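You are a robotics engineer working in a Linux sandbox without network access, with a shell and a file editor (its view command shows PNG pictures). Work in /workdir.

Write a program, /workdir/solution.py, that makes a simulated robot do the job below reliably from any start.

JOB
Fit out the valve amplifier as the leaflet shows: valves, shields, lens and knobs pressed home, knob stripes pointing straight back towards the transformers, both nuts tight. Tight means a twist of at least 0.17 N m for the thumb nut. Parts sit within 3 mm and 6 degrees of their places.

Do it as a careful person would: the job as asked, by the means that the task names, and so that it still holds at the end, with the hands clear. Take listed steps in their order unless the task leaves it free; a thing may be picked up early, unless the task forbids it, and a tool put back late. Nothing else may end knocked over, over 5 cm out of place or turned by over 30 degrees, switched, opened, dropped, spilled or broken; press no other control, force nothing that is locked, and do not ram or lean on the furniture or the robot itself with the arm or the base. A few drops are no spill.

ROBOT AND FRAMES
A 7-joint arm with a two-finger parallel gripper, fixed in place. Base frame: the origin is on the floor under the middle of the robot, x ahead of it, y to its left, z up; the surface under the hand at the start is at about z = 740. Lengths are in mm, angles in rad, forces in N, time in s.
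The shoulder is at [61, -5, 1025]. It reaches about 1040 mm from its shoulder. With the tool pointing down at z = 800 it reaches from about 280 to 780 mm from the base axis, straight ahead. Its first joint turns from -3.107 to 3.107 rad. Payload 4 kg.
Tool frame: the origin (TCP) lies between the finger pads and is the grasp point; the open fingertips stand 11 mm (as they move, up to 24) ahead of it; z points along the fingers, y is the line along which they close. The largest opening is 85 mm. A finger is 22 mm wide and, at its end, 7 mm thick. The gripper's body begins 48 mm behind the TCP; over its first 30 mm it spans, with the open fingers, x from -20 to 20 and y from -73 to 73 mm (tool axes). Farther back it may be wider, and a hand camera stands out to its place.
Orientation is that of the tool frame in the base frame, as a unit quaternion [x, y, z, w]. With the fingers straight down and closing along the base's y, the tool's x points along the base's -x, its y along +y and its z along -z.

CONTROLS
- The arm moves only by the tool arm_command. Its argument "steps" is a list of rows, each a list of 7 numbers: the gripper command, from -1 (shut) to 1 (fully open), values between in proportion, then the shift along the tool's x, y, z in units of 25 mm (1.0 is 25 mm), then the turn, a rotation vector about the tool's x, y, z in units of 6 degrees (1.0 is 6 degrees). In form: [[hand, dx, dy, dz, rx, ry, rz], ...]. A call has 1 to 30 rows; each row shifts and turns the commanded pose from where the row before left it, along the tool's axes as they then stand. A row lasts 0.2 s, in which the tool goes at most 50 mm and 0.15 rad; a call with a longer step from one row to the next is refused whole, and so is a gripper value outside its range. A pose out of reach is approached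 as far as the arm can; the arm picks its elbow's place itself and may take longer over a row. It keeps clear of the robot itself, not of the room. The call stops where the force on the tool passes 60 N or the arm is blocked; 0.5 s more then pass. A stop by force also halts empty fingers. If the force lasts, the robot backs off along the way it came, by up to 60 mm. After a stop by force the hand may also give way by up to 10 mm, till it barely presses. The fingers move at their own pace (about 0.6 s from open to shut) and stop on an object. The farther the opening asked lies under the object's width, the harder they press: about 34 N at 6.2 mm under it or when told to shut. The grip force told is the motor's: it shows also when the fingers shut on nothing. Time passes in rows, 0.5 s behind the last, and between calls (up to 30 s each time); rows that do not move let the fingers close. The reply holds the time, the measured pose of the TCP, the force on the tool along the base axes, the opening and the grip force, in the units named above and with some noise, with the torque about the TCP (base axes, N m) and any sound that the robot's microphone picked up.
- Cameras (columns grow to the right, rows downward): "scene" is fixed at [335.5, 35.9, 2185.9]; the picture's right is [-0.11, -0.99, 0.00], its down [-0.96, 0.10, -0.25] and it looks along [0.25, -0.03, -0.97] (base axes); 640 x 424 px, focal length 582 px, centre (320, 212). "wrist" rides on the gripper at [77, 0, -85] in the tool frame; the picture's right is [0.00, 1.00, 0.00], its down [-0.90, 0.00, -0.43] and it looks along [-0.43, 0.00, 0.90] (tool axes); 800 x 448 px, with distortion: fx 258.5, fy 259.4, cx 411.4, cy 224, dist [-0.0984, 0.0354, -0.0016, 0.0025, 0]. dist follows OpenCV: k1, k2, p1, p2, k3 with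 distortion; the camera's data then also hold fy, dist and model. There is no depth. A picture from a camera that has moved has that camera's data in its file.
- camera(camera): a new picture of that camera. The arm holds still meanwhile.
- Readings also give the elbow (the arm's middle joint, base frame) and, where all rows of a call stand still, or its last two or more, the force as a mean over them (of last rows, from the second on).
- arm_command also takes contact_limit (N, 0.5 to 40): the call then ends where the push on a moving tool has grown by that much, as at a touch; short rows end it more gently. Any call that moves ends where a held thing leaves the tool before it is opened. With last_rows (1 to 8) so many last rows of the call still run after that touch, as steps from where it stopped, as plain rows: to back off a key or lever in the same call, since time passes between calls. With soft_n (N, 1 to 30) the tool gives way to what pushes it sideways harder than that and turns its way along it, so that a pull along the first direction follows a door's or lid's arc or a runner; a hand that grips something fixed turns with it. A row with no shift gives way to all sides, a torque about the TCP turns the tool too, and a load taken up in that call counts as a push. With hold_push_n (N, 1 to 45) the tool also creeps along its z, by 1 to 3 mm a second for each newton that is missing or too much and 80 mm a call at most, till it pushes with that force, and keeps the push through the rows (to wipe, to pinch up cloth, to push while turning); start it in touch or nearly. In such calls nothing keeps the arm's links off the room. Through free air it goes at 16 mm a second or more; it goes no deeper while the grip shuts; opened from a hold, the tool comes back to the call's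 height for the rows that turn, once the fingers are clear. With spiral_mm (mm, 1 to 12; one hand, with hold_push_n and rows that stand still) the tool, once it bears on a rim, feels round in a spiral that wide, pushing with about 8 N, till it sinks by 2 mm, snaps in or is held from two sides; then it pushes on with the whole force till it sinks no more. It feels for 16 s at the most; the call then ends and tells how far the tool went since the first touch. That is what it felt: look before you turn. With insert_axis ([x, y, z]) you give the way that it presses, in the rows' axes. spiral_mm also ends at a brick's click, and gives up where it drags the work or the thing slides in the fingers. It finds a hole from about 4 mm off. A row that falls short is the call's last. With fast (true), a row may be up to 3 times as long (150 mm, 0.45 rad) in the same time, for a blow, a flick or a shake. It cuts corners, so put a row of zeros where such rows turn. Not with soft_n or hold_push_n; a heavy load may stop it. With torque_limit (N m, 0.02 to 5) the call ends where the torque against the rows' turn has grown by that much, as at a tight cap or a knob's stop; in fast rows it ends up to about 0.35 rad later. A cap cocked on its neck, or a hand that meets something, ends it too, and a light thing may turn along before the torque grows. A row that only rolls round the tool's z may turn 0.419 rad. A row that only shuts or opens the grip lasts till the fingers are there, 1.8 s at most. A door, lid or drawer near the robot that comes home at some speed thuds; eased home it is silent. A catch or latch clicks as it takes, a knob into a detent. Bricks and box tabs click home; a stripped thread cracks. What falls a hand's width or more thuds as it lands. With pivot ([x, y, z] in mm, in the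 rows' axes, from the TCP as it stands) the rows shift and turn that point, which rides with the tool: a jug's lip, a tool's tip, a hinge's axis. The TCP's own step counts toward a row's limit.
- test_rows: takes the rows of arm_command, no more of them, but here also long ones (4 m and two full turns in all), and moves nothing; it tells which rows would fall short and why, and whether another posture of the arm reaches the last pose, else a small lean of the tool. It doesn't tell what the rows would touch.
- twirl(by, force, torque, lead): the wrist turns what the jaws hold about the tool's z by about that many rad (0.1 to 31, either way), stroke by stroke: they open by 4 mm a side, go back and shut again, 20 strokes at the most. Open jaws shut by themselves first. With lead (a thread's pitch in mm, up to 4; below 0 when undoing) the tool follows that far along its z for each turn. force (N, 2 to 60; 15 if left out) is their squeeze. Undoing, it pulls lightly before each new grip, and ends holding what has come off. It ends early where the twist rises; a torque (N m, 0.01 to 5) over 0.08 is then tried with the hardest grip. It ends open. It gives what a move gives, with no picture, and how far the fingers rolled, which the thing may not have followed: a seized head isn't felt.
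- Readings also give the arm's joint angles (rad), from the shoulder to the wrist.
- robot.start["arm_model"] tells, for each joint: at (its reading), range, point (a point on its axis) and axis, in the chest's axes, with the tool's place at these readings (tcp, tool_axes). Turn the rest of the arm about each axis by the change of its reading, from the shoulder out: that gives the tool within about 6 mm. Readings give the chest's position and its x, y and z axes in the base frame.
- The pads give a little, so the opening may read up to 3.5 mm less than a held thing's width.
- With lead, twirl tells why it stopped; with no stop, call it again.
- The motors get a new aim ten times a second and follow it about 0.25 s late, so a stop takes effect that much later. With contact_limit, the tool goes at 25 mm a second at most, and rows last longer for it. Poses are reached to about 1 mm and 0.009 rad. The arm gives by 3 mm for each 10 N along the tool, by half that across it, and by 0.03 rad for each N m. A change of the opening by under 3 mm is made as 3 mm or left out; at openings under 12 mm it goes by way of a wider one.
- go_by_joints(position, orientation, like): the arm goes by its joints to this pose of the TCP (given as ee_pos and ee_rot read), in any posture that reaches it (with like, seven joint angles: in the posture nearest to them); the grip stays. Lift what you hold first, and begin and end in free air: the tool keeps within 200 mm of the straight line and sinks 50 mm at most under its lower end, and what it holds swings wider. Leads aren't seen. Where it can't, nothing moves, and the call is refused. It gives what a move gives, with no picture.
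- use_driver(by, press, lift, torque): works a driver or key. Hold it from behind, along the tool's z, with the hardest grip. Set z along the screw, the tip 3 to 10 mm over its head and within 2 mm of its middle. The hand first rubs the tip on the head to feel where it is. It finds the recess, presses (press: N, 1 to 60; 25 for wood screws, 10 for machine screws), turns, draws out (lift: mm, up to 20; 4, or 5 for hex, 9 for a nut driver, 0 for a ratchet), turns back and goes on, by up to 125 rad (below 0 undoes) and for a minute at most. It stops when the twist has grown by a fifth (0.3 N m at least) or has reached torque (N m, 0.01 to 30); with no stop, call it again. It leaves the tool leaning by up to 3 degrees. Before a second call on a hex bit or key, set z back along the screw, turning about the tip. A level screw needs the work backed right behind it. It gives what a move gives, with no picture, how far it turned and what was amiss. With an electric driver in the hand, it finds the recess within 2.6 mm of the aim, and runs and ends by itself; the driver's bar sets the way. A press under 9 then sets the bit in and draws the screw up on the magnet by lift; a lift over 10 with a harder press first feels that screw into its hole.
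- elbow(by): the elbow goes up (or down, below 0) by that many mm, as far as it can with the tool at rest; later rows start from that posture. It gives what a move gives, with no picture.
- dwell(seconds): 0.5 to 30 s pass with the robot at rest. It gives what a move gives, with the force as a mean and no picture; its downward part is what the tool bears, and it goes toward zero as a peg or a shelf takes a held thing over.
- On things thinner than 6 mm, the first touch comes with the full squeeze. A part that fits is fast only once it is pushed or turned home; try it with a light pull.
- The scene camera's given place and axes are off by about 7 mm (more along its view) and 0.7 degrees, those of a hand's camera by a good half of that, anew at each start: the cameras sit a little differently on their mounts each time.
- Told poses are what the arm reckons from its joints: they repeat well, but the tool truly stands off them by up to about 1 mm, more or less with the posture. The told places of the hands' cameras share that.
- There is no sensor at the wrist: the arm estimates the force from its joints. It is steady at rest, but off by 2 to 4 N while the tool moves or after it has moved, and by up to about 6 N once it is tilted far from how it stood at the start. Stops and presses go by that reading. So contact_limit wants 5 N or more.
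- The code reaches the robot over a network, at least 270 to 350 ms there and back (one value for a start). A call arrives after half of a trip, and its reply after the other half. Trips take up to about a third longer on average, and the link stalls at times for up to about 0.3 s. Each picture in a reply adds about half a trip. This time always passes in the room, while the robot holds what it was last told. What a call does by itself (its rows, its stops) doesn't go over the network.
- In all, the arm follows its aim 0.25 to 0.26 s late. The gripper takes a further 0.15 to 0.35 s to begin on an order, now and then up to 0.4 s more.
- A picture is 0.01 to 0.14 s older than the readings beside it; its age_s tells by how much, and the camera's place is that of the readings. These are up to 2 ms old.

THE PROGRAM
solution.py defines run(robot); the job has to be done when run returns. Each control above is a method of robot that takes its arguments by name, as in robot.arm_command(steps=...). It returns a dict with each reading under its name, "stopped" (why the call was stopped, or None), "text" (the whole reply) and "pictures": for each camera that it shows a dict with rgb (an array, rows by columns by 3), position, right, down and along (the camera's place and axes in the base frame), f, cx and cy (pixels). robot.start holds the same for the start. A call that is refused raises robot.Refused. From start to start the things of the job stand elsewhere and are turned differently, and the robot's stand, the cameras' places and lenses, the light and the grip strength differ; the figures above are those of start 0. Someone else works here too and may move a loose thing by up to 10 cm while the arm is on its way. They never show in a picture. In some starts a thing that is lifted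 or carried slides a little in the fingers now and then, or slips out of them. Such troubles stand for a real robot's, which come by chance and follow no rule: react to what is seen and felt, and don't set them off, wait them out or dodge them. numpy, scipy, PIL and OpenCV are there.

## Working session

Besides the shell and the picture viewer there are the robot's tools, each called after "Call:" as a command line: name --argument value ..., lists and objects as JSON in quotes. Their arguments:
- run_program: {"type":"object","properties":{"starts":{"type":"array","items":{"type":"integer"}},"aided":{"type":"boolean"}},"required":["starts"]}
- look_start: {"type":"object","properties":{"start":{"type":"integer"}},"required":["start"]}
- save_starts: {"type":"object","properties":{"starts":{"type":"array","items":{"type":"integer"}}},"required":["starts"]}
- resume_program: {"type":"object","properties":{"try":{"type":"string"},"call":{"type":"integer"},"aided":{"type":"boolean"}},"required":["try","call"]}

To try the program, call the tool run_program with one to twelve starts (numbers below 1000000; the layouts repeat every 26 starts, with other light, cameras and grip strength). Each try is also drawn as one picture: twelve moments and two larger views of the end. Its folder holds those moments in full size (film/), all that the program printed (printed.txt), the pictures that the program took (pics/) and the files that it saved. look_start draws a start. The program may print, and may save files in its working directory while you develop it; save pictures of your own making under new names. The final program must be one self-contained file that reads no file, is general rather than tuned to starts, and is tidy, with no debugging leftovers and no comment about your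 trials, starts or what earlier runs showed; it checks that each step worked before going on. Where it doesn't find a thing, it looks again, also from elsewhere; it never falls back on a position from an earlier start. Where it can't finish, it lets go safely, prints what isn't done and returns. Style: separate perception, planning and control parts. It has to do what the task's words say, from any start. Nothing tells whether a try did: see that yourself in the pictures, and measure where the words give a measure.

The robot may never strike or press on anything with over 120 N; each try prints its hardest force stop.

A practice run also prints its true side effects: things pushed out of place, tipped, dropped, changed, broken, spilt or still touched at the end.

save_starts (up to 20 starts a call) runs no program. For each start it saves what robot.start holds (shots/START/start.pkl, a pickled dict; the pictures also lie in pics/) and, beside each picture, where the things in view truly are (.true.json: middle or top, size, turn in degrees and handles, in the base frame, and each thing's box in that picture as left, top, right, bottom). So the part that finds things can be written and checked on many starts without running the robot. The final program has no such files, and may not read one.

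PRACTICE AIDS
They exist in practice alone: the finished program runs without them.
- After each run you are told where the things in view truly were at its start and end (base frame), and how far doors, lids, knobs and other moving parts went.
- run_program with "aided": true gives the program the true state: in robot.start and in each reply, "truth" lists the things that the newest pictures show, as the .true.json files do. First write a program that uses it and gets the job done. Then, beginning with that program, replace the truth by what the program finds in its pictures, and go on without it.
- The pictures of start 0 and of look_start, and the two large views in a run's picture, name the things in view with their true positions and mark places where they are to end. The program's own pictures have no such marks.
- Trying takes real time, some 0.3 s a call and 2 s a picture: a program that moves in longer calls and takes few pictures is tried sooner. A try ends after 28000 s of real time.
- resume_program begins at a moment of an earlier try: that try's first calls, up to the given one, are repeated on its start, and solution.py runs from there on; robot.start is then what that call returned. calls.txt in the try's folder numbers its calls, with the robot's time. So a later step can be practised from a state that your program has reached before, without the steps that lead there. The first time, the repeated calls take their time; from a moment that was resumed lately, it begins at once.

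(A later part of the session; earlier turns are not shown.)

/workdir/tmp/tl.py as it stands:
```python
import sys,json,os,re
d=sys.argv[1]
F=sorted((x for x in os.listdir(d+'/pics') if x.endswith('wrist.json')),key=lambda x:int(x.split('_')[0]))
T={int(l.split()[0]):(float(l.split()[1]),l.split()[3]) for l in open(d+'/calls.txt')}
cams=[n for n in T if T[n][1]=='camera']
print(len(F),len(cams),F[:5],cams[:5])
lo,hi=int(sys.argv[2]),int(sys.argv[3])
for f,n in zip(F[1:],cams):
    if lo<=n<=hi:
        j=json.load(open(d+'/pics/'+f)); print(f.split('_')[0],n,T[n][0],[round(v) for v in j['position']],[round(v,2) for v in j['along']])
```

Call:
run_program --starts '[1032,1033,1034,1035,1036,1037,1038,1039]'

```text
start 1032: the program ran to its end; ended at 1899 s after 685 calls; force stops 0; side effects: none; picture: runs/058_start1032/film.png
truly, at the start (base frame, mm): valve amplifier middle [625.0, -160.0, 821.0], turned -90.0 degrees; valve guard middle [682.0, -478.0, 757.0], turned -85.0 degrees; small valve middle [460.0, 112.0, 750.0], turned -77.0 degrees; small valve middle [479.0, -171.0, 750.0], turned -25.0 degrees; small valve middle [521.0, 276.0, 750.0], turned 17.0 degrees; output valve middle [418.0, -63.0, 755.0], turned 167.0 degrees; output valve middle [686.0, 323.0, 755.0], turned -97.0 degrees; rectifier valve middle [670.0, 187.0, 758.0], turned 60.0 degrees; valve shield middle [715.0, 245.0, 754.0], turned -14.0 degrees; valve shield middle [855.0, 120.0, 754.0], turned -166.0 degrees; valve shield middle [774.0, 88.0, 754.0], turned -27.0 degrees; amplifier knob middle [532.0, -364.0, 748.0], turned -31.0 degrees; amplifier knob middle [405.0, -338.0, 748.0], turned -154.0 degrees; amplifier knob middle [485.0, -531.0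, 748.0], turned -103.0 degrees; amplifier knob middle [568.0, -515.0, 748.0], turned 155.0 degrees; lamp lens middle [551.0, -596.0, 748.0], turned 148.0 degrees
truly, at the end (base frame, mm): valve amplifier middle [625.0, -160.0, 821.0], turned -90.0 degrees; valve guard middle [638.0, -160.0, 889.0], turned -90.0 degrees; small valve middle [583.0, -205.0, 813.0], turned 141.0 degrees; small valve middle [584.0, -145.0, 813.0], turned 41.0 degrees; small valve middle [583.0, -85.0, 813.0], turned 37.0 degrees; output valve middle [638.0, -159.0, 829.0], turned 108.0 degrees; output valve middle [637.0, -98.0, 829.0], turned 78.0 degrees; rectifier valve middle [637.0, -222.0, 831.0], turned 90.0 degrees; valve shield middle [583.0, -205.0, 819.0], turned -90.0 degrees; valve shield middle [583.0, -85.0, 819.0], turned 105.0 degrees; valve shield middle [583.0, -145.0, 819.0], turned 135.0 degrees; amplifier knob middle [540.0, -176.0, 803.0], turned -90.0 degrees; amplifier knob middle [540.0, -238.0, 803.0], turned -90.0 degrees; amplifier knob middle [540.0, -114.0, 803.0], turned -91.0 degrees; amplifier knob middle [540.0, -52.0, 803.0], turned -90.0 degrees; lamp lens middle [540.0, -284.0, 802.0], turned 163.0 degrees
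All parts are fitted and both nuts are tight.

start 1033: the program ran to its end; ended at 2097 s after 784 calls; force stops 0; side effects: none; picture: runs/058_start1033/film.png
truly, at the start (base frame, mm): valve amplifier middle [725.0, 40.0, 821.0], turned -90.0 degrees; valve guard middle [774.0, -288.0, 757.0], turned -87.0 degrees; small valve middle [523.0, 301.0, 750.0], turned 98.0 degrees; small valve middle [806.0, 321.0, 750.0], turned 34.0 degrees; small valve middle [811.0, 260.0, 750.0], turned 52.0 degrees; output valve middle [582.0, 500.0, 755.0], turned -43.0 degrees; output valve middle [737.0, 474.0, 755.0], turned 161.0 degrees; rectifier valve middle [930.0, 359.0, 758.0], turned 90.0 degrees; valve shield middle [802.0, 376.0, 754.0], turned -172.0 degrees; valve shield middle [501.0, 132.0, 754.0], turned 46.0 degrees; valve shield middle [474.0, 296.0, 754.0], turned -122.0 degrees; amplifier knob middle [671.0, -158.0, 748.0], turned -37.0 degrees; amplifier knob middle [666.0, -234.0, 748.0], turned -66.0 degrees; amplifier knob middle [496.0, -325.0, 748.0], turned -47.0 degrees; amplifier knob middle [678.0, -340.0, 748.0], turned -47.0 degrees; lamp lens middle [570.0, -299.0, 748.0], turned -2.0 degrees
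truly, at the end (base frame, mm): valve amplifier middle [725.0, 40.0, 821.0], turned -90.0 degrees; valve guard middle [737.0, 39.0, 889.0], turned -90.0 degrees; small valve middle [683.0, 115.0, 813.0], turned 3.0 degrees; small valve middle [683.0, -5.0, 813.0], turned 115.0 degrees; small valve middle [682.0, 55.0, 813.0], turned 146.0 degrees; output valve middle [737.0, 102.0, 829.0], turned 123.0 degrees; output valve middle [737.0, 40.0, 829.0], turned 107.0 degrees; rectifier valve middle [737.0, -22.0, 831.0], turned 93.0 degrees; valve shield middle [683.0, -5.0, 819.0], turned -131.0 degrees; valve shield middle [683.0, 115.0, 819.0], turned 117.0 degrees; valve shield middle [683.0, 55.0, 819.0], turned -150.0 degrees; amplifier knob middle [640.0, 86.0, 803.0], turned -91.0 degrees; amplifier knob middle [640.0, -38.0, 803.0], turned -91.0 degrees; amplifier knob middle [640.0, 148.0, 803.0], turned -90.0 degrees; amplifier knob middle [640.0, 24.0, 803.0], turned -90.0 degrees; lamp lens middle [640.0, -84.0, 802.0], turned 118.0 degrees
All parts are fitted and both nuts are tight.

start 1034: the program ran to its end; ended at 1615 s after 633 calls; force stops 0; side effects: none; picture: runs/058_start1034/film.png
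truly, at the start (base frame, mm): valve amplifier middle [625.0, -10.0, 821.0], turned -90.0 degrees; valve guard middle [764.0, -344.0, 757.0], turned -82.0 degrees; small valve middle [743.0, 260.0, 750.0], turned -175.0 degrees; small valve middle [356.0, 292.0, 750.0], turned -11.0 degrees; small valve middle [650.0, 335.0, 750.0], turned -124.0 degrees; output valve middle [675.0, 230.0, 755.0], turned 167.0 degrees; output valve middle [416.0, 80.0, 755.0], turned -67.0 degrees; rectifier valve middle [369.0, 215.0, 758.0], turned 26.0 degrees; valve shield middle [740.0, 416.0, 754.0], turned -78.0 degrees; valve shield middle [840.0, 367.0, 754.0], turned -51.0 degrees; valve shield middle [629.0, 446.0, 754.0], turned -149.0 degrees; amplifier knob middle [472.0, -184.0, 748.0], turned 97.0 degrees; amplifier knob middle [430.0, -267.0, 748.0], turned 120.0 degrees; amplifier knob middle [503.0, -291.0, 748.0], turned -89.0 degrees; amplifier knob middle [671.0, -471.0, 748.0], turned 154.0 degrees; lamp lens middle [648.0, -304.0, 748.0], turned -89.0 degrees
truly, at the end (base frame, mm): valve amplifier middle [625.0, -10.0, 821.0], turned -90.0 degrees; valve guard middle [638.0, -9.0, 889.0], turned -90.0 degrees; small valve middle [583.0, 6.0, 813.0], turned 171.0 degrees; small valve middle [583.0, 65.0, 813.0], turned 39.0 degrees; small valve middle [583.0, -55.0, 813.0], turned 153.0 degrees; output valve middle [638.0, -9.0, 829.0], turned 123.0 degrees; output valve middle [638.0, 53.0, 829.0], turned 122.0 degrees; rectifier valve middle [637.0, -72.0, 831.0], turned -30.0 degrees; valve shield middle [583.0, -55.0, 819.0], turned -143.0 degrees; valve shield middle [583.0, 5.0, 819.0], turned -108.0 degrees; valve shield middle [583.0, 65.0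, 819.0], turned 131.0 degrees; amplifier knob middle [540.0, 98.0, 803.0], turned -89.0 degrees; amplifier knob middle [540.0, -88.0, 803.0], turned -90.0 degrees; amplifier knob middle [540.0, 36.0, 803.0], turned -90.0 degrees; amplifier knob middle [540.0, -26.0, 803.0], turned -89.0 degrees; lamp lens middle [540.0, -134.0, 802.0], turned -74.0 degrees
All parts are fitted and both nuts are tight.

start 1035: the program ran to its end; ended at 3334 s after 1225 calls; force stops 0; side effects: none; picture: runs/058_start1035/film.png
truly, at the start (base frame, mm): valve amplifier middle [725.0, -10.0, 821.0], turned -90.0 degrees; valve guard middle [783.0, -322.0, 757.0], turned -88.0 degrees; small valve middle [568.0, 276.0, 750.0], turned 116.0 degrees; small valve middle [663.0, 440.0, 750.0], turned -9.0 degrees; small valve middle [562.0, 107.0, 750.0], turned 43.0 degrees; output valve middle [574.0, 408.0, 755.0], turned 109.0 degrees; output valve middle [490.0, -16.0, 755.0], turned -89.0 degrees; rectifier valve middle [762.0, 333.0, 758.0], turned 137.0 degrees; valve shield middle [534.0, 189.0, 754.0], turned -153.0 degrees; valve shield middle [910.0, 344.0, 754.0], turned -147.0 degrees; amplifier knob middle [531.0, -159.0, 748.0], turned 97.0 degrees; amplifier knob middle [520.0, -221.0, 748.0], turned -104.0 degrees; amplifier knob middle [690.0, -203.0, 748.0], turned -69.0 degrees; amplifier knob middle [557.0, -271.0, 748.0], turned -25.0 degrees; lamp lens middle [561.0, -367.0, 748.0], turned 173.0 degrees; thumb nut middle [578.0, -84.0, 747.0], turned 115.0 degrees
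truly, at the end (base frame, mm): valve amplifier middle [725.0, -10.0, 821.0], turned -90.0 degrees; valve guard middle [783.0, -322.0, 757.0], turned -88.0 degrees; small valve middle [683.0, 5.0, 813.0], turned 113.0 degrees; output valve middle [739.0, -9.0, 829.0], turned 108.0 degrees; output valve middle [737.0, 52.0, 829.0], turned 137.0 degrees; rectifier valve middle [737.0, -72.0, 831.0], turned 89.0 degrees; valve shield middle [683.0, 65.0, 819.0], turned 147.0 degrees; valve shield middle [970.0, 314.0, 754.0], turned 20.0 degrees; valve shield middle [683.0, -55.0, 819.0], turned -132.0 degrees; amplifier knob middle [531.0, -159.0, 748.0], turned 97.0 degrees; amplifier knob middle [520.0, -221.0, 748.0], turned -104.0 degrees; amplifier knob middle [690.0, -203.0, 748.0], turned -69.0 degrees; amplifier knob middle [557.0, -271.0, 748.0], turned -25.0 degrees; lamp lens middle [561.0, -367.0, 748.0], turned 173.0 degrees; thumb nut middle [578.0, -84.0, 747.0], turned 115.0 degrees; thumb nut middle [696.0, -325.0, 747.0], turned -173.0 degrees
Stopped: a valve shield could not be found or fitted
Not fitted: valve shield, valve guard, thumb nut, thumb nut, knob, knob, knob, knob, lamp lens

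start 1036: the program ran to its end; ended at 2505 s after 1049 calls; force stops 0; side effects: none; picture: runs/058_start1036/film.png
truly, at the start (base frame, mm): valve amplifier middle [675.0, -60.0, 821.0], turned -90.0 degrees; valve guard middle [761.0, -416.0, 757.0], turned -82.0 degrees; small valve middle [532.0, 126.0, 750.0], turned -6.0 degrees; small valve middle [494.0, -88.0, 750.0], turned 159.0 degrees; small valve middle [752.0, 177.0, 750.0], turned 46.0 degrees; output valve middle [524.0, 15.0, 755.0], turned -42.0 degrees; output valve middle [849.0, 392.0, 755.0], turned -150.0 degrees; rectifier valve middle [640.0, 404.0, 758.0], turned -43.0 degrees; valve shield middle [440.0, 135.0, 754.0], turned -35.0 degrees; valve shield middle [732.0, 330.0, 754.0], turned 133.0 degrees; valve shield middle [463.0, 388.0, 754.0], turned 170.0 degrees; amplifier knob middle [461.0, -212.0, 748.0], turned -75.0 degrees; amplifier knob middle [669.0, -379.0, 748.0], turned -136.0 degrees; amplifier knob middle [555.0, -399.0, 748.0], turned -66.0 degrees; amplifier knob middle [536.0, -354.0, 748.0], turned 91.0 degrees; lamp lens middle [626.0, -369.0, 748.0], turned -35.0 degrees
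truly, at the end (base frame, mm): valve amplifier middle [675.0, -60.0, 821.0], turned -90.0 degrees; valve guard middle [686.0, -61.0, 889.0], turned -90.0 degrees; small valve middle [633.0, -45.0, 813.0], turned 49.0 degrees; small valve middle [633.0, -105.0, 814.0], turned 154.0 degrees; small valve middle [633.0, 15.0, 813.0], turned 48.0 degrees; output valve middle [687.0, -60.0, 829.0], turned 93.0 degrees; output valve middle [687.0, 2.0, 829.0], turned -178.0 degrees; rectifier valve middle [687.0, -122.0, 831.0], turned -34.0 degrees; valve shield middle [633.0, -105.0, 819.0], turned -149.0 degrees; valve shield middle [633.0, 15.0, 819.0], turned 142.0 degrees; valve shield middle [633.0, -45.0, 819.0], turned 178.0 degrees; amplifier knob middle [590.0, -138.0, 803.0], turned -91.0 degrees; amplifier knob middle [590.0, -14.0, 803.0], turned -90.0 degrees; amplifier knob middle [590.0, 48.0, 803.0], turned -90.0 degrees; amplifier knob middle [590.0, -76.0, 803.0], turned -90.0 degrees; lamp lens middle [590.0, -184.0, 802.0], turned -20.0 degrees
All parts are fitted and both nuts are tight.

start 1037: the program ran to its end; ended at 2113 s after 810 calls; force stops 0; side effects: none; picture: runs/058_start1037/film.png
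truly, at the start (base frame, mm): valve amplifier middle [704.0, 5.0, 821.0], turned 6.0 degrees; valve guard middle [777.0, -268.0, 757.0], turned -113.0 degrees; small valve middle [740.0, 247.0, 772.0], turned 132.0 degrees; small valve middle [875.0, 224.0, 750.0], turned 49.0 degrees; small valve middle [637.0, 231.0, 750.0], turned 164.0 degrees; output valve middle [766.0, 451.0, 755.0], turned 91.0 degrees; output valve middle [796.0, 224.0, 755.0], turned -164.0 degrees; rectifier valve middle [592.0, 450.0, 758.0], turned 140.0 degrees; valve shield middle [533.0, 315.0, 754.0], turned 177.0 degrees; valve shield middle [882.0, 288.0, 754.0], turned -31.0 degrees; valve shield middle [836.0, 352.0, 754.0], turned 5.0 degrees; amplifier knob middle [670.0, -231.0, 748.0], turned -85.0 degrees; amplifier knob middle [674.0, -182.0, 748.0], turned -132.0 degrees; amplifier knob middle [553.0, -292.0, 748.0], turned -52.0 degrees; amplifier knob middle [668.0, -496.0, 748.0], turned -56.0 degrees; lamp lens middle [639.0, -398.0, 748.0], turned -86.0 degrees
truly, at the end (base frame, mm): valve amplifier middle [704.0, 5.0, 821.0], turned 6.0 degrees; valve guard middle [703.0, 17.0, 889.0], turned 6.0 degrees; small valve middle [694.0, -39.0, 813.0], turned 171.0 degrees; output valve middle [703.0, 17.0, 829.0], turned 173.0 degrees; output valve middle [641.0, 10.0, 829.0], turned -124.0 degrees; rectifier valve middle [764.0, 23.0, 831.0], turned -103.0 degrees; valve shield middle [753.0, -32.0, 819.0], turned -99.0 degrees; valve shield middle [634.0, -45.0, 819.0], turned -84.0 degrees; valve shield middle [694.0, -38.0, 819.0], turned -117.0 degrees; amplifier knob middle [668.0, -84.0, 803.0], turned 5.0 degrees; amplifier knob middle [729.0, -78.0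, 803.0], turned 6.0 degrees; amplifier knob middle [791.0, -71.0, 803.0], turned 4.0 degrees; lamp lens middle [837.0, -66.0, 802.0], turned -47.0 degrees; thumb nut middle [591.0, 5.0, 899.0], turned -84.0 degrees; thumb nut middle [814.0, 29.0, 899.0], turned -15.0 degrees; leaflet middle [1026.0, -15.0, 983.0], turned -89.0 degrees
All parts are fitted and both nuts are tight.

start 1038: the program ran to its end; ended at 2243 s after 875 calls; force stops 0; side effects: none; picture: runs/058_start1038/film.png
truly, at the start (base frame, mm): valve amplifier middle [625.0, -260.0, 821.0], turned -90.0 degrees; valve guard middle [708.0, -596.0, 757.0], turned -97.0 degrees; small valve middle [752.0, -44.0, 750.0], turned 131.0 degrees; small valve middle [608.0, -61.0, 750.0], turned -106.0 degrees; small valve middle [497.0, 63.0, 750.0], turned -49.0 degrees; output valve middle [743.0, 24.0, 755.0], turned -103.0 degrees; output valve middle [463.0, 110.0, 755.0], turned -108.0 degrees; rectifier valve middle [409.0, -189.0, 758.0], turned -22.0 degrees; valve shield middle [719.0, 167.0, 754.0], turned -165.0 degrees; valve shield middle [448.0, 67.0, 754.0], turned 81.0 degrees; valve shield middle [436.0, -15.0, 754.0], turned 146.0 degrees; amplifier knob middle [524.0, -454.0, 748.0], turned -22.0 degrees; amplifier knob middle [441.0, -509.0, 748.0], turned -141.0 degrees; amplifier knob middle [637.0, -675.0, 748.0], turned -141.0 degrees; amplifier knob middle [513.0, -546.0, 748.0], turned -43.0 degrees; lamp lens middle [481.0, -698.0, 748.0], turned 152.0 degrees
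truly, at the end (base frame, mm): valve amplifier middle [625.0, -260.0, 821.0], turned -90.0 degrees; valve guard middle [637.0, -260.0, 889.0], turned -90.0 degrees; small valve middle [583.0, -185.0, 813.0], turned 65.0 degrees; small valve middle [583.0, -245.0, 813.0], turned 87.0 degrees; small valve middle [584.0, -305.0, 813.0], turned 125.0 degrees; output valve middle [637.0, -198.0, 829.0], turned 167.0 degrees; output valve middle [637.0, -260.0, 829.0], turned 78.0 degrees; rectifier valve middle [636.0, -322.0, 831.0], turned -29.0 degrees; valve shield middle [583.0, -185.0, 819.0], turned 123.0 degrees; valve shield middle [583.0, -245.0, 819.0], turned 165.0 degrees; valve shield middle [583.0, -305.0, 819.0], turned -151.0 degrees; amplifier knob middle [540.0, -276.0, 803.0], turned -92.0 degrees; amplifier knob middle [540.0, -338.0, 803.0], turned -90.0 degrees; amplifier knob middle [540.0, -152.0, 803.0], turned -90.0 degrees; amplifier knob middle [540.0, -214.0, 803.0], turned -90.0 degrees; lamp lens middle [540.0, -384.0, 802.0], turned -161.0 degrees
All parts are fitted and both nuts are tight.

start 1039: the program ran to its end; ended at 1984 s after 755 calls; force stops 0; side effects: none; picture: runs/058_start1039/film.png
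truly, at the start (base frame, mm): valve amplifier middle [526.0, -32.0, 821.0], turned 10.0 degrees; valve guard middle [652.0, -347.0, 757.0], turned -79.0 degrees; small valve middle [683.0, 150.0, 750.0], turned 164.0 degrees; small valve middle [445.0, 277.0, 750.0], turned -58.0 degrees; small valve middle [680.0, 210.0, 750.0], turned 6.0 degrees; output valve middle [590.0, 415.0, 755.0], turned -118.0 degrees; output valve middle [481.0, 236.0, 755.0], turned -109.0 degrees; rectifier valve middle [919.0, 271.0, 758.0], turned -85.0 degrees; valve shield middle [763.0, 176.0, 754.0], turned -180.0 degrees; valve shield middle [773.0, 406.0, 754.0], turned 64.0 degrees; valve shield middle [747.0, 239.0, 754.0], turned 39.0 degrees; amplifier knob middle [556.0, -212.0, 748.0], turned -42.0 degrees; amplifier knob middle [441.0, -221.0, 748.0], turned 80.0 degrees; amplifier knob middle [538.0, -409.0, 748.0], turned 162.0 degrees; amplifier knob middle [578.0, -507.0, 748.0], turned 131.0 degrees; lamp lens middle [643.0, -557.0, 748.0], turned -46.0 degrees
truly, at the end (base frame, mm): valve amplifier middle [526.0, -32.0, 821.0], turned 10.0 degrees; valve guard middle [523.0, -20.0, 889.0], turned 9.0 degrees; output valve middle [463.0, -31.0, 829.0], turned -168.0 degrees; output valve middle [524.0, -20.0, 829.0], turned 176.0 degrees; rectifier valve middle [586.0, -10.0, 831.0], turned -166.0 degrees; valve shield middle [518.0, -76.0, 819.0], turned -74.0 degrees; valve shield middle [459.0, -86.0, 819.0], turned -84.0 degrees; amplifier knob middle [556.0, -113.0, 803.0], turned 9.0 degrees; amplifier knob middle [617.0, -102.0, 803.0], turned 10.0 degrees; amplifier knob middle [495.0, -123.0, 803.0], turned 9.0 degrees; amplifier knob middle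 [434.0, -134.0, 803.0], turned 9.0 degrees; lamp lens middle [663.0, -95.0, 802.0], turned 23.0 degrees; thumb nut middle [414.0, -39.0, 899.0], turned -135.0 degrees; thumb nut middle [634.0, -1.0, 899.0], turned 98.0 degrees; leaflet middle [923.0, -73.0, 983.0], turned -89.0 degrees; guard rest middle [652.0, -347.0, 747.0], turned -79.0 degrees
All parts are fitted and both nuts are tight.
```

```bash
cd /workdir; ls; cmp solution.py tmp/solution_058.py && echo same; wc -l solution.py; ls runs | tail -10
```

```text
__pycache__
dev
lib.py
pics
runs
shots
solution.py
src
start0
tmp
same
2510 solution.py
057_start5
057_start8
058_start1032
058_start1033
058_start1034
058_start1035
058_start1036
058_start1037
058_start1038
058_start1039
```

Call:
run_program --starts '[1040,1041]' --aided false

```text
start 1040: the program ran to its end; ended at 1814 s after 700 calls; force stops 0; side effects: none; picture: runs/059_start1040/film.png
truly, at the start (base frame, mm): valve amplifier middle [737.0, -1.0, 821.0], turned -96.0 degrees; valve guard middle [751.0, -320.0, 757.0], turned -96.0 degrees; small valve middle [708.0, 435.0, 750.0], turned -129.0 degrees; small valve middle [538.0, 308.0, 750.0], turned 1.0 degrees; small valve middle [836.0, 214.0, 750.0], turned -26.0 degrees; output valve middle [857.0, 304.0, 755.0], turned 104.0 degrees; output valve middle [515.0, 201.0, 755.0], turned 75.0 degrees; rectifier valve middle [552.0, 123.0, 758.0], turned -41.0 degrees; valve shield middle [767.0, 369.0, 754.0], turned 29.0 degrees; valve shield middle [965.0, 306.0, 754.0], turned 34.0 degrees; valve shield middle [535.0, 13.0, 754.0], turned -174.0 degrees; amplifier knob middle [688.0, -269.0, 748.0], turned -102.0 degrees; amplifier knob middle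 [594.0, -250.0, 748.0], turned -140.0 degrees; amplifier knob middle [544.0, -243.0, 748.0], turned -112.0 degrees; amplifier knob middle [680.0, -461.0, 748.0], turned 164.0 degrees; lamp lens middle [593.0, -364.0, 748.0], turned -134.0 degrees
truly, at the end (base frame, mm): valve amplifier middle [737.0, -1.0, 821.0], turned -96.0 degrees; valve guard middle [749.0, -1.0, 889.0], turned -96.0 degrees; small valve middle [697.0, 19.0, 813.0], turned 135.0 degrees; small valve middle [691.0, -41.0, 813.0], turned 166.0 degrees; output valve middle [750.0, -2.0, 829.0], turned 102.0 degrees; output valve middle [756.0, 60.0, 829.0], turned 71.0 degrees; rectifier valve middle [742.0, -64.0, 831.0], turned 87.0 degrees; valve shield middle [697.0, 19.0, 819.0], turned 156.0 degrees; valve shield middle [690.0, -41.0, 819.0], turned 55.0 degrees; valve shield middle [703.0, 78.0, 819.0], turned 125.0 degrees; amplifier knob middle [651.0, -7.0, 803.0], turned -97.0 degrees; amplifier knob middle [657.0, 54.0, 803.0], turned -95.0 degrees; amplifier knob middle [664.0, 116.0, 803.0], turned -96.0 degrees; amplifier knob middle [644.0, -69.0, 803.0], turned -98.0 degrees; lamp lens middle [639.0, -115.0, 802.0], turned -124.0 degrees; thumb nut middle [761.0, 109.0, 899.0], turned -34.0 degrees
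All parts are fitted and both nuts are tight.

start 1041: the program ran to its end; ended at 1821 s after 728 calls; force stops 0; side effects: none; picture: runs/059_start1041/film.png
truly, at the start (base frame, mm): valve amplifier middle [725.0, -60.0, 821.0], turned -90.0 degrees; valve guard middle [815.0, -392.0, 757.0], turned -88.0 degrees; small valve middle [854.0, 192.0, 750.0], turned -43.0 degrees; small valve middle [553.0, 13.0, 750.0], turned 120.0 degrees; small valve middle [579.0, -78.0, 750.0], turned 155.0 degrees; output valve middle [772.0, 175.0, 755.0], turned -17.0 degrees; output valve middle [524.0, 366.0, 755.0], turned -174.0 degrees; rectifier valve middle [522.0, 128.0, 758.0], turned 174.0 degrees; valve shield middle [494.0, 245.0, 754.0], turned 81.0 degrees; valve shield middle [804.0, 348.0, 754.0], turned 145.0 degrees; valve shield middle [619.0, 390.0, 754.0], turned -30.0 degrees; amplifier knob middle [570.0, -279.0, 748.0], turned -70.0 degrees; amplifier knob middle [729.0, -341.0, 748.0], turned 6.0 degrees; amplifier knob middle [674.0, -428.0, 748.0], turned 56.0 degrees; amplifier knob middle [628.0, -352.0, 748.0], turned 15.0 degrees; lamp lens middle [581.0, -391.0, 748.0], turned 55.0 degrees
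truly, at the end (base frame, mm): valve amplifier middle [725.0, -60.0, 821.0], turned -90.0 degrees; valve guard middle [737.0, -59.0, 889.0], turned -90.0 degrees; small valve middle [683.0, -105.0, 813.0], turned 122.0 degrees; output valve middle [737.0, 2.0, 829.0], turned 152.0 degrees; output valve middle [737.0, -60.0, 829.0], turned 106.0 degrees; rectifier valve middle [737.0, -122.0, 831.0], turned 89.0 degrees; valve shield middle [683.0, -105.0, 819.0], turned -125.0 degrees; valve shield middle [683.0, -45.0, 819.0], turned 176.0 degrees; amplifier knob middle [640.0, -138.0, 803.0], turned -90.0 degrees; amplifier knob middle [640.0, -14.0, 803.0], turned -89.0 degrees; amplifier knob middle [640.0, 48.0, 803.0], turned -90.0 degrees; amplifier knob middle [640.0, -76.0, 803.0], turned -90.0 degrees; lamp lens middle [640.0, -184.0, 802.0], turned 70.0 degrees; thumb nut middle [737.0, -172.0, 899.0], turned 18.0 degrees; thumb nut middle [737.0, 52.0, 899.0], turned 124.0 degrees; leaflet middle [973.0, -49.0, 983.0], turned -89.0 degrees
All parts are fitted and both nuts are tight.
```

View /workdir/runs/059_start1041/film.png

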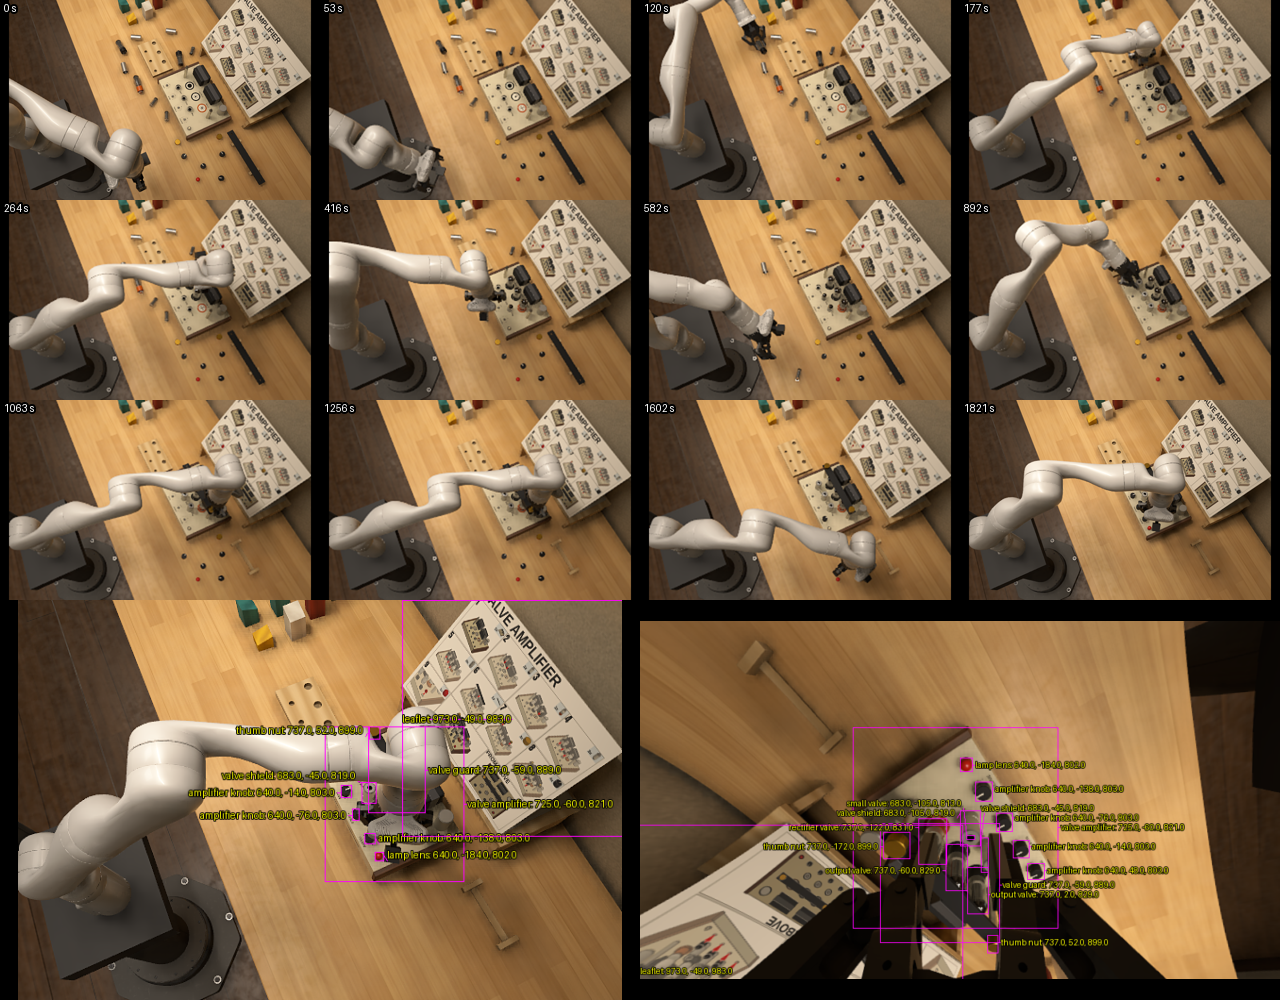

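View /workdir/runs/059_start1040/film.png

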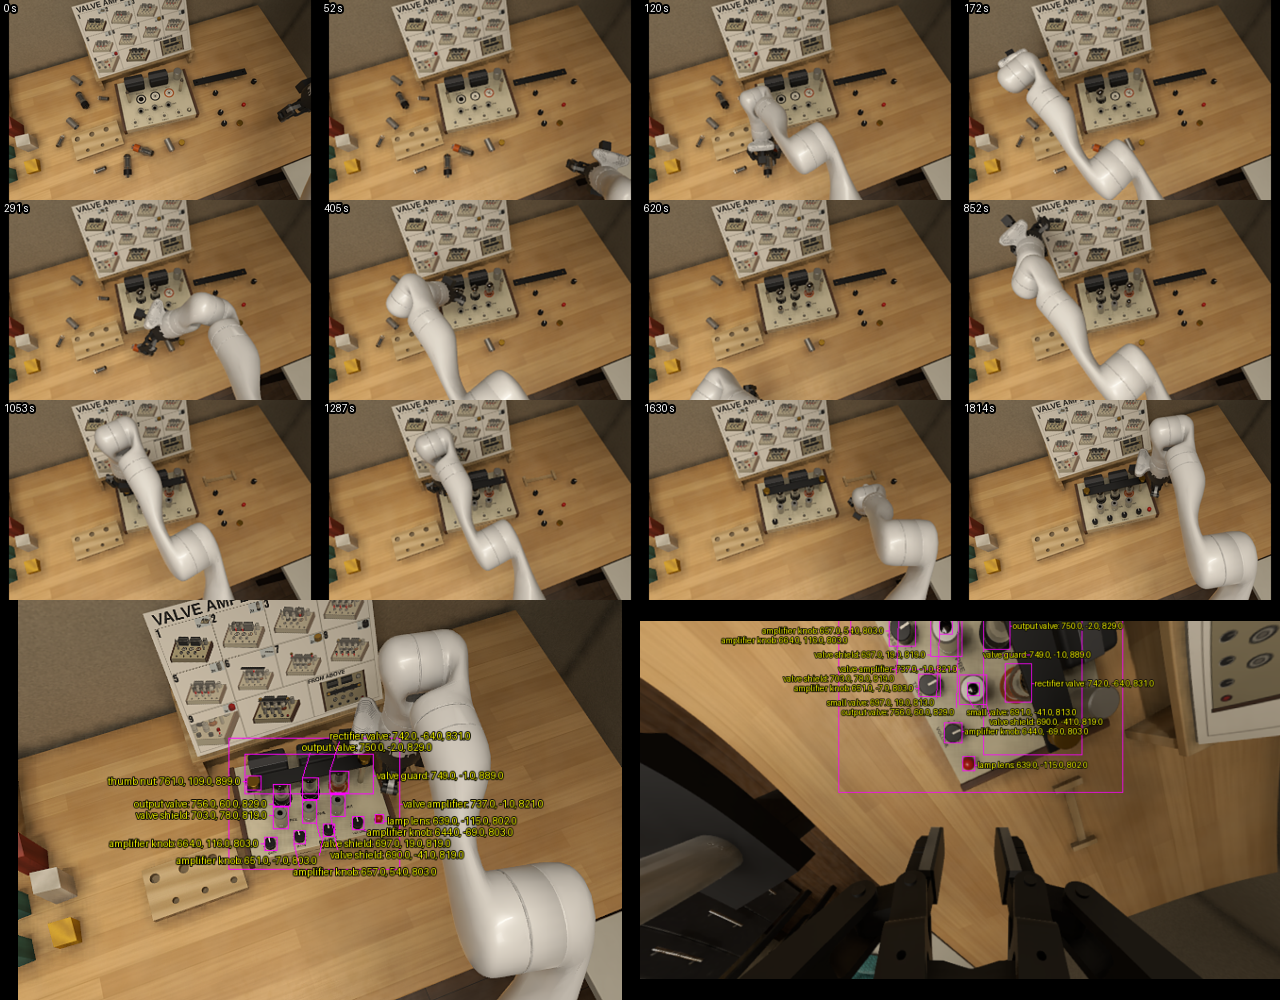

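```bash
cd /workdir; ls runs/059_start1041 runs/059_start1041/film; cat runs/059_start1041/printed.txt | tail; for s in 1032 1033 1034 1035 1036 1037 1038 1039; do echo $s; cat runs/058_start$s/printed.txt | tail -3; done
```

```text
runs/059_start1041:
calls.txt
film
film.png
pics
printed.txt
solution.py

runs/059_start1041/film:
00_0s.png
01_53s.png
02_120s.png
03_177s.png
04_264s.png
05_416s.png
06_582s.png
07_892s.png
08_1063s.png
09_1256s.png
10_1602s.png
11_1821s.png
All parts are fitted and both nuts are tight.
1032
All parts are fitted and both nuts are tight.
1033
All parts are fitted and both nuts are tight.
1034
All parts are fitted and both nuts are tight.
1035
Stopped: a valve shield could not be found or fitted
Not fitted: valve shield, valve guard, thumb nut, thumb nut, knob, knob, knob, knob, lamp lens
1036
All parts are fitted and both nuts are tight.
1037
All parts are fitted and both nuts are tight.
1038
All parts are fitted and both nuts are tight.
1039
All parts are fitted and both nuts are tight.
```

```bash
cd /workdir; cat tmp/m1.py; for d in runs/058_start1032 runs/058_start1033 runs/058_start1034 runs/058_start1036 runs/058_start1037 runs/058_start1038 runs/058_start1039 runs/059_start1040 runs/059_start1041; do echo $d $(ls $d/pics | grep png | tail -5); done
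```

```text
import sys,cv2,numpy as np
d=sys.argv[1]; ns=sys.argv[3:]
ims=[cv2.imread(f'{d}/pics/{int(n):03d}_wrist.png') for n in ns]
for im,n in zip(ims,ns): cv2.putText(im,n,(5,25),0,0.8,(0,255,255),2)
while len(ims)%2: ims.append(ims[0]*0)
cv2.imwrite(sys.argv[2],np.vstack([np.hstack(ims[i:i+2]) for i in range(0,len(ims),2)]))
runs/058_start1032 697_wrist.png 708_wrist.png 712_wrist.png 723_wrist.png 725_wrist.png
runs/058_start1033 803_wrist.png 805_wrist.png 807_wrist.png 825_wrist.png 827_wrist.png
runs/058_start1034 653_wrist.png 657_wrist.png 659_wrist.png 669_wrist.png 672_wrist.png
runs/058_start1036 929_wrist.png 971_wrist.png 973_wrist.png 982_wrist.png 989_wrist.png
runs/058_start1037 820_wrist.png 830_wrist.png 838_wrist.png 848_wrist.png 850_wrist.png
runs/058_start1038 888_wrist.png 897_wrist.png 904_wrist.png 917_wrist.png 919_wrist.png
runs/058_start1039 773_wrist.png 781_wrist.png 783_wrist.png 793_wrist.png 795_wrist.png
runs/059_start1040 707_wrist.png 717_wrist.png 725_wrist.png 736_wrist.png 738_wrist.png
runs/059_start1041 740_wrist.png 751_wrist.png 754_wrist.png 766_wrist.png 768_wrist.png
```

```bash
cd /workdir; cat > tmp/endviews.py <<'E'
import sys,cv2,numpy as np,glob
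ds=sys.argv[2:]
rows=[]
for d in ds:
    ps=sorted(glob.glob(d+'/pics/*_wrist.png'),key=lambda p:int(p.split('/')[-1].split('_')[0]))
    ims=[]
    for p in (ps[-3],ps[-1]):
        im=cv2.imread(p); cv2.putText(im,d[-4:]+' '+p.split('/')[-1][:4],(5,25),0,0.8,(0,255,255),2); ims.append(im)
    rows.append(np.hstack(ims))
cv2.imwrite(sys.argv[1],np.vstack(rows))
E
python tmp/endviews.py tmp/a.png runs/058_start1039 runs/059_start1040 runs/059_start1041
python tmp/tl.py runs/058_start1035 0 2000 | wc -l
```

```text
266
```

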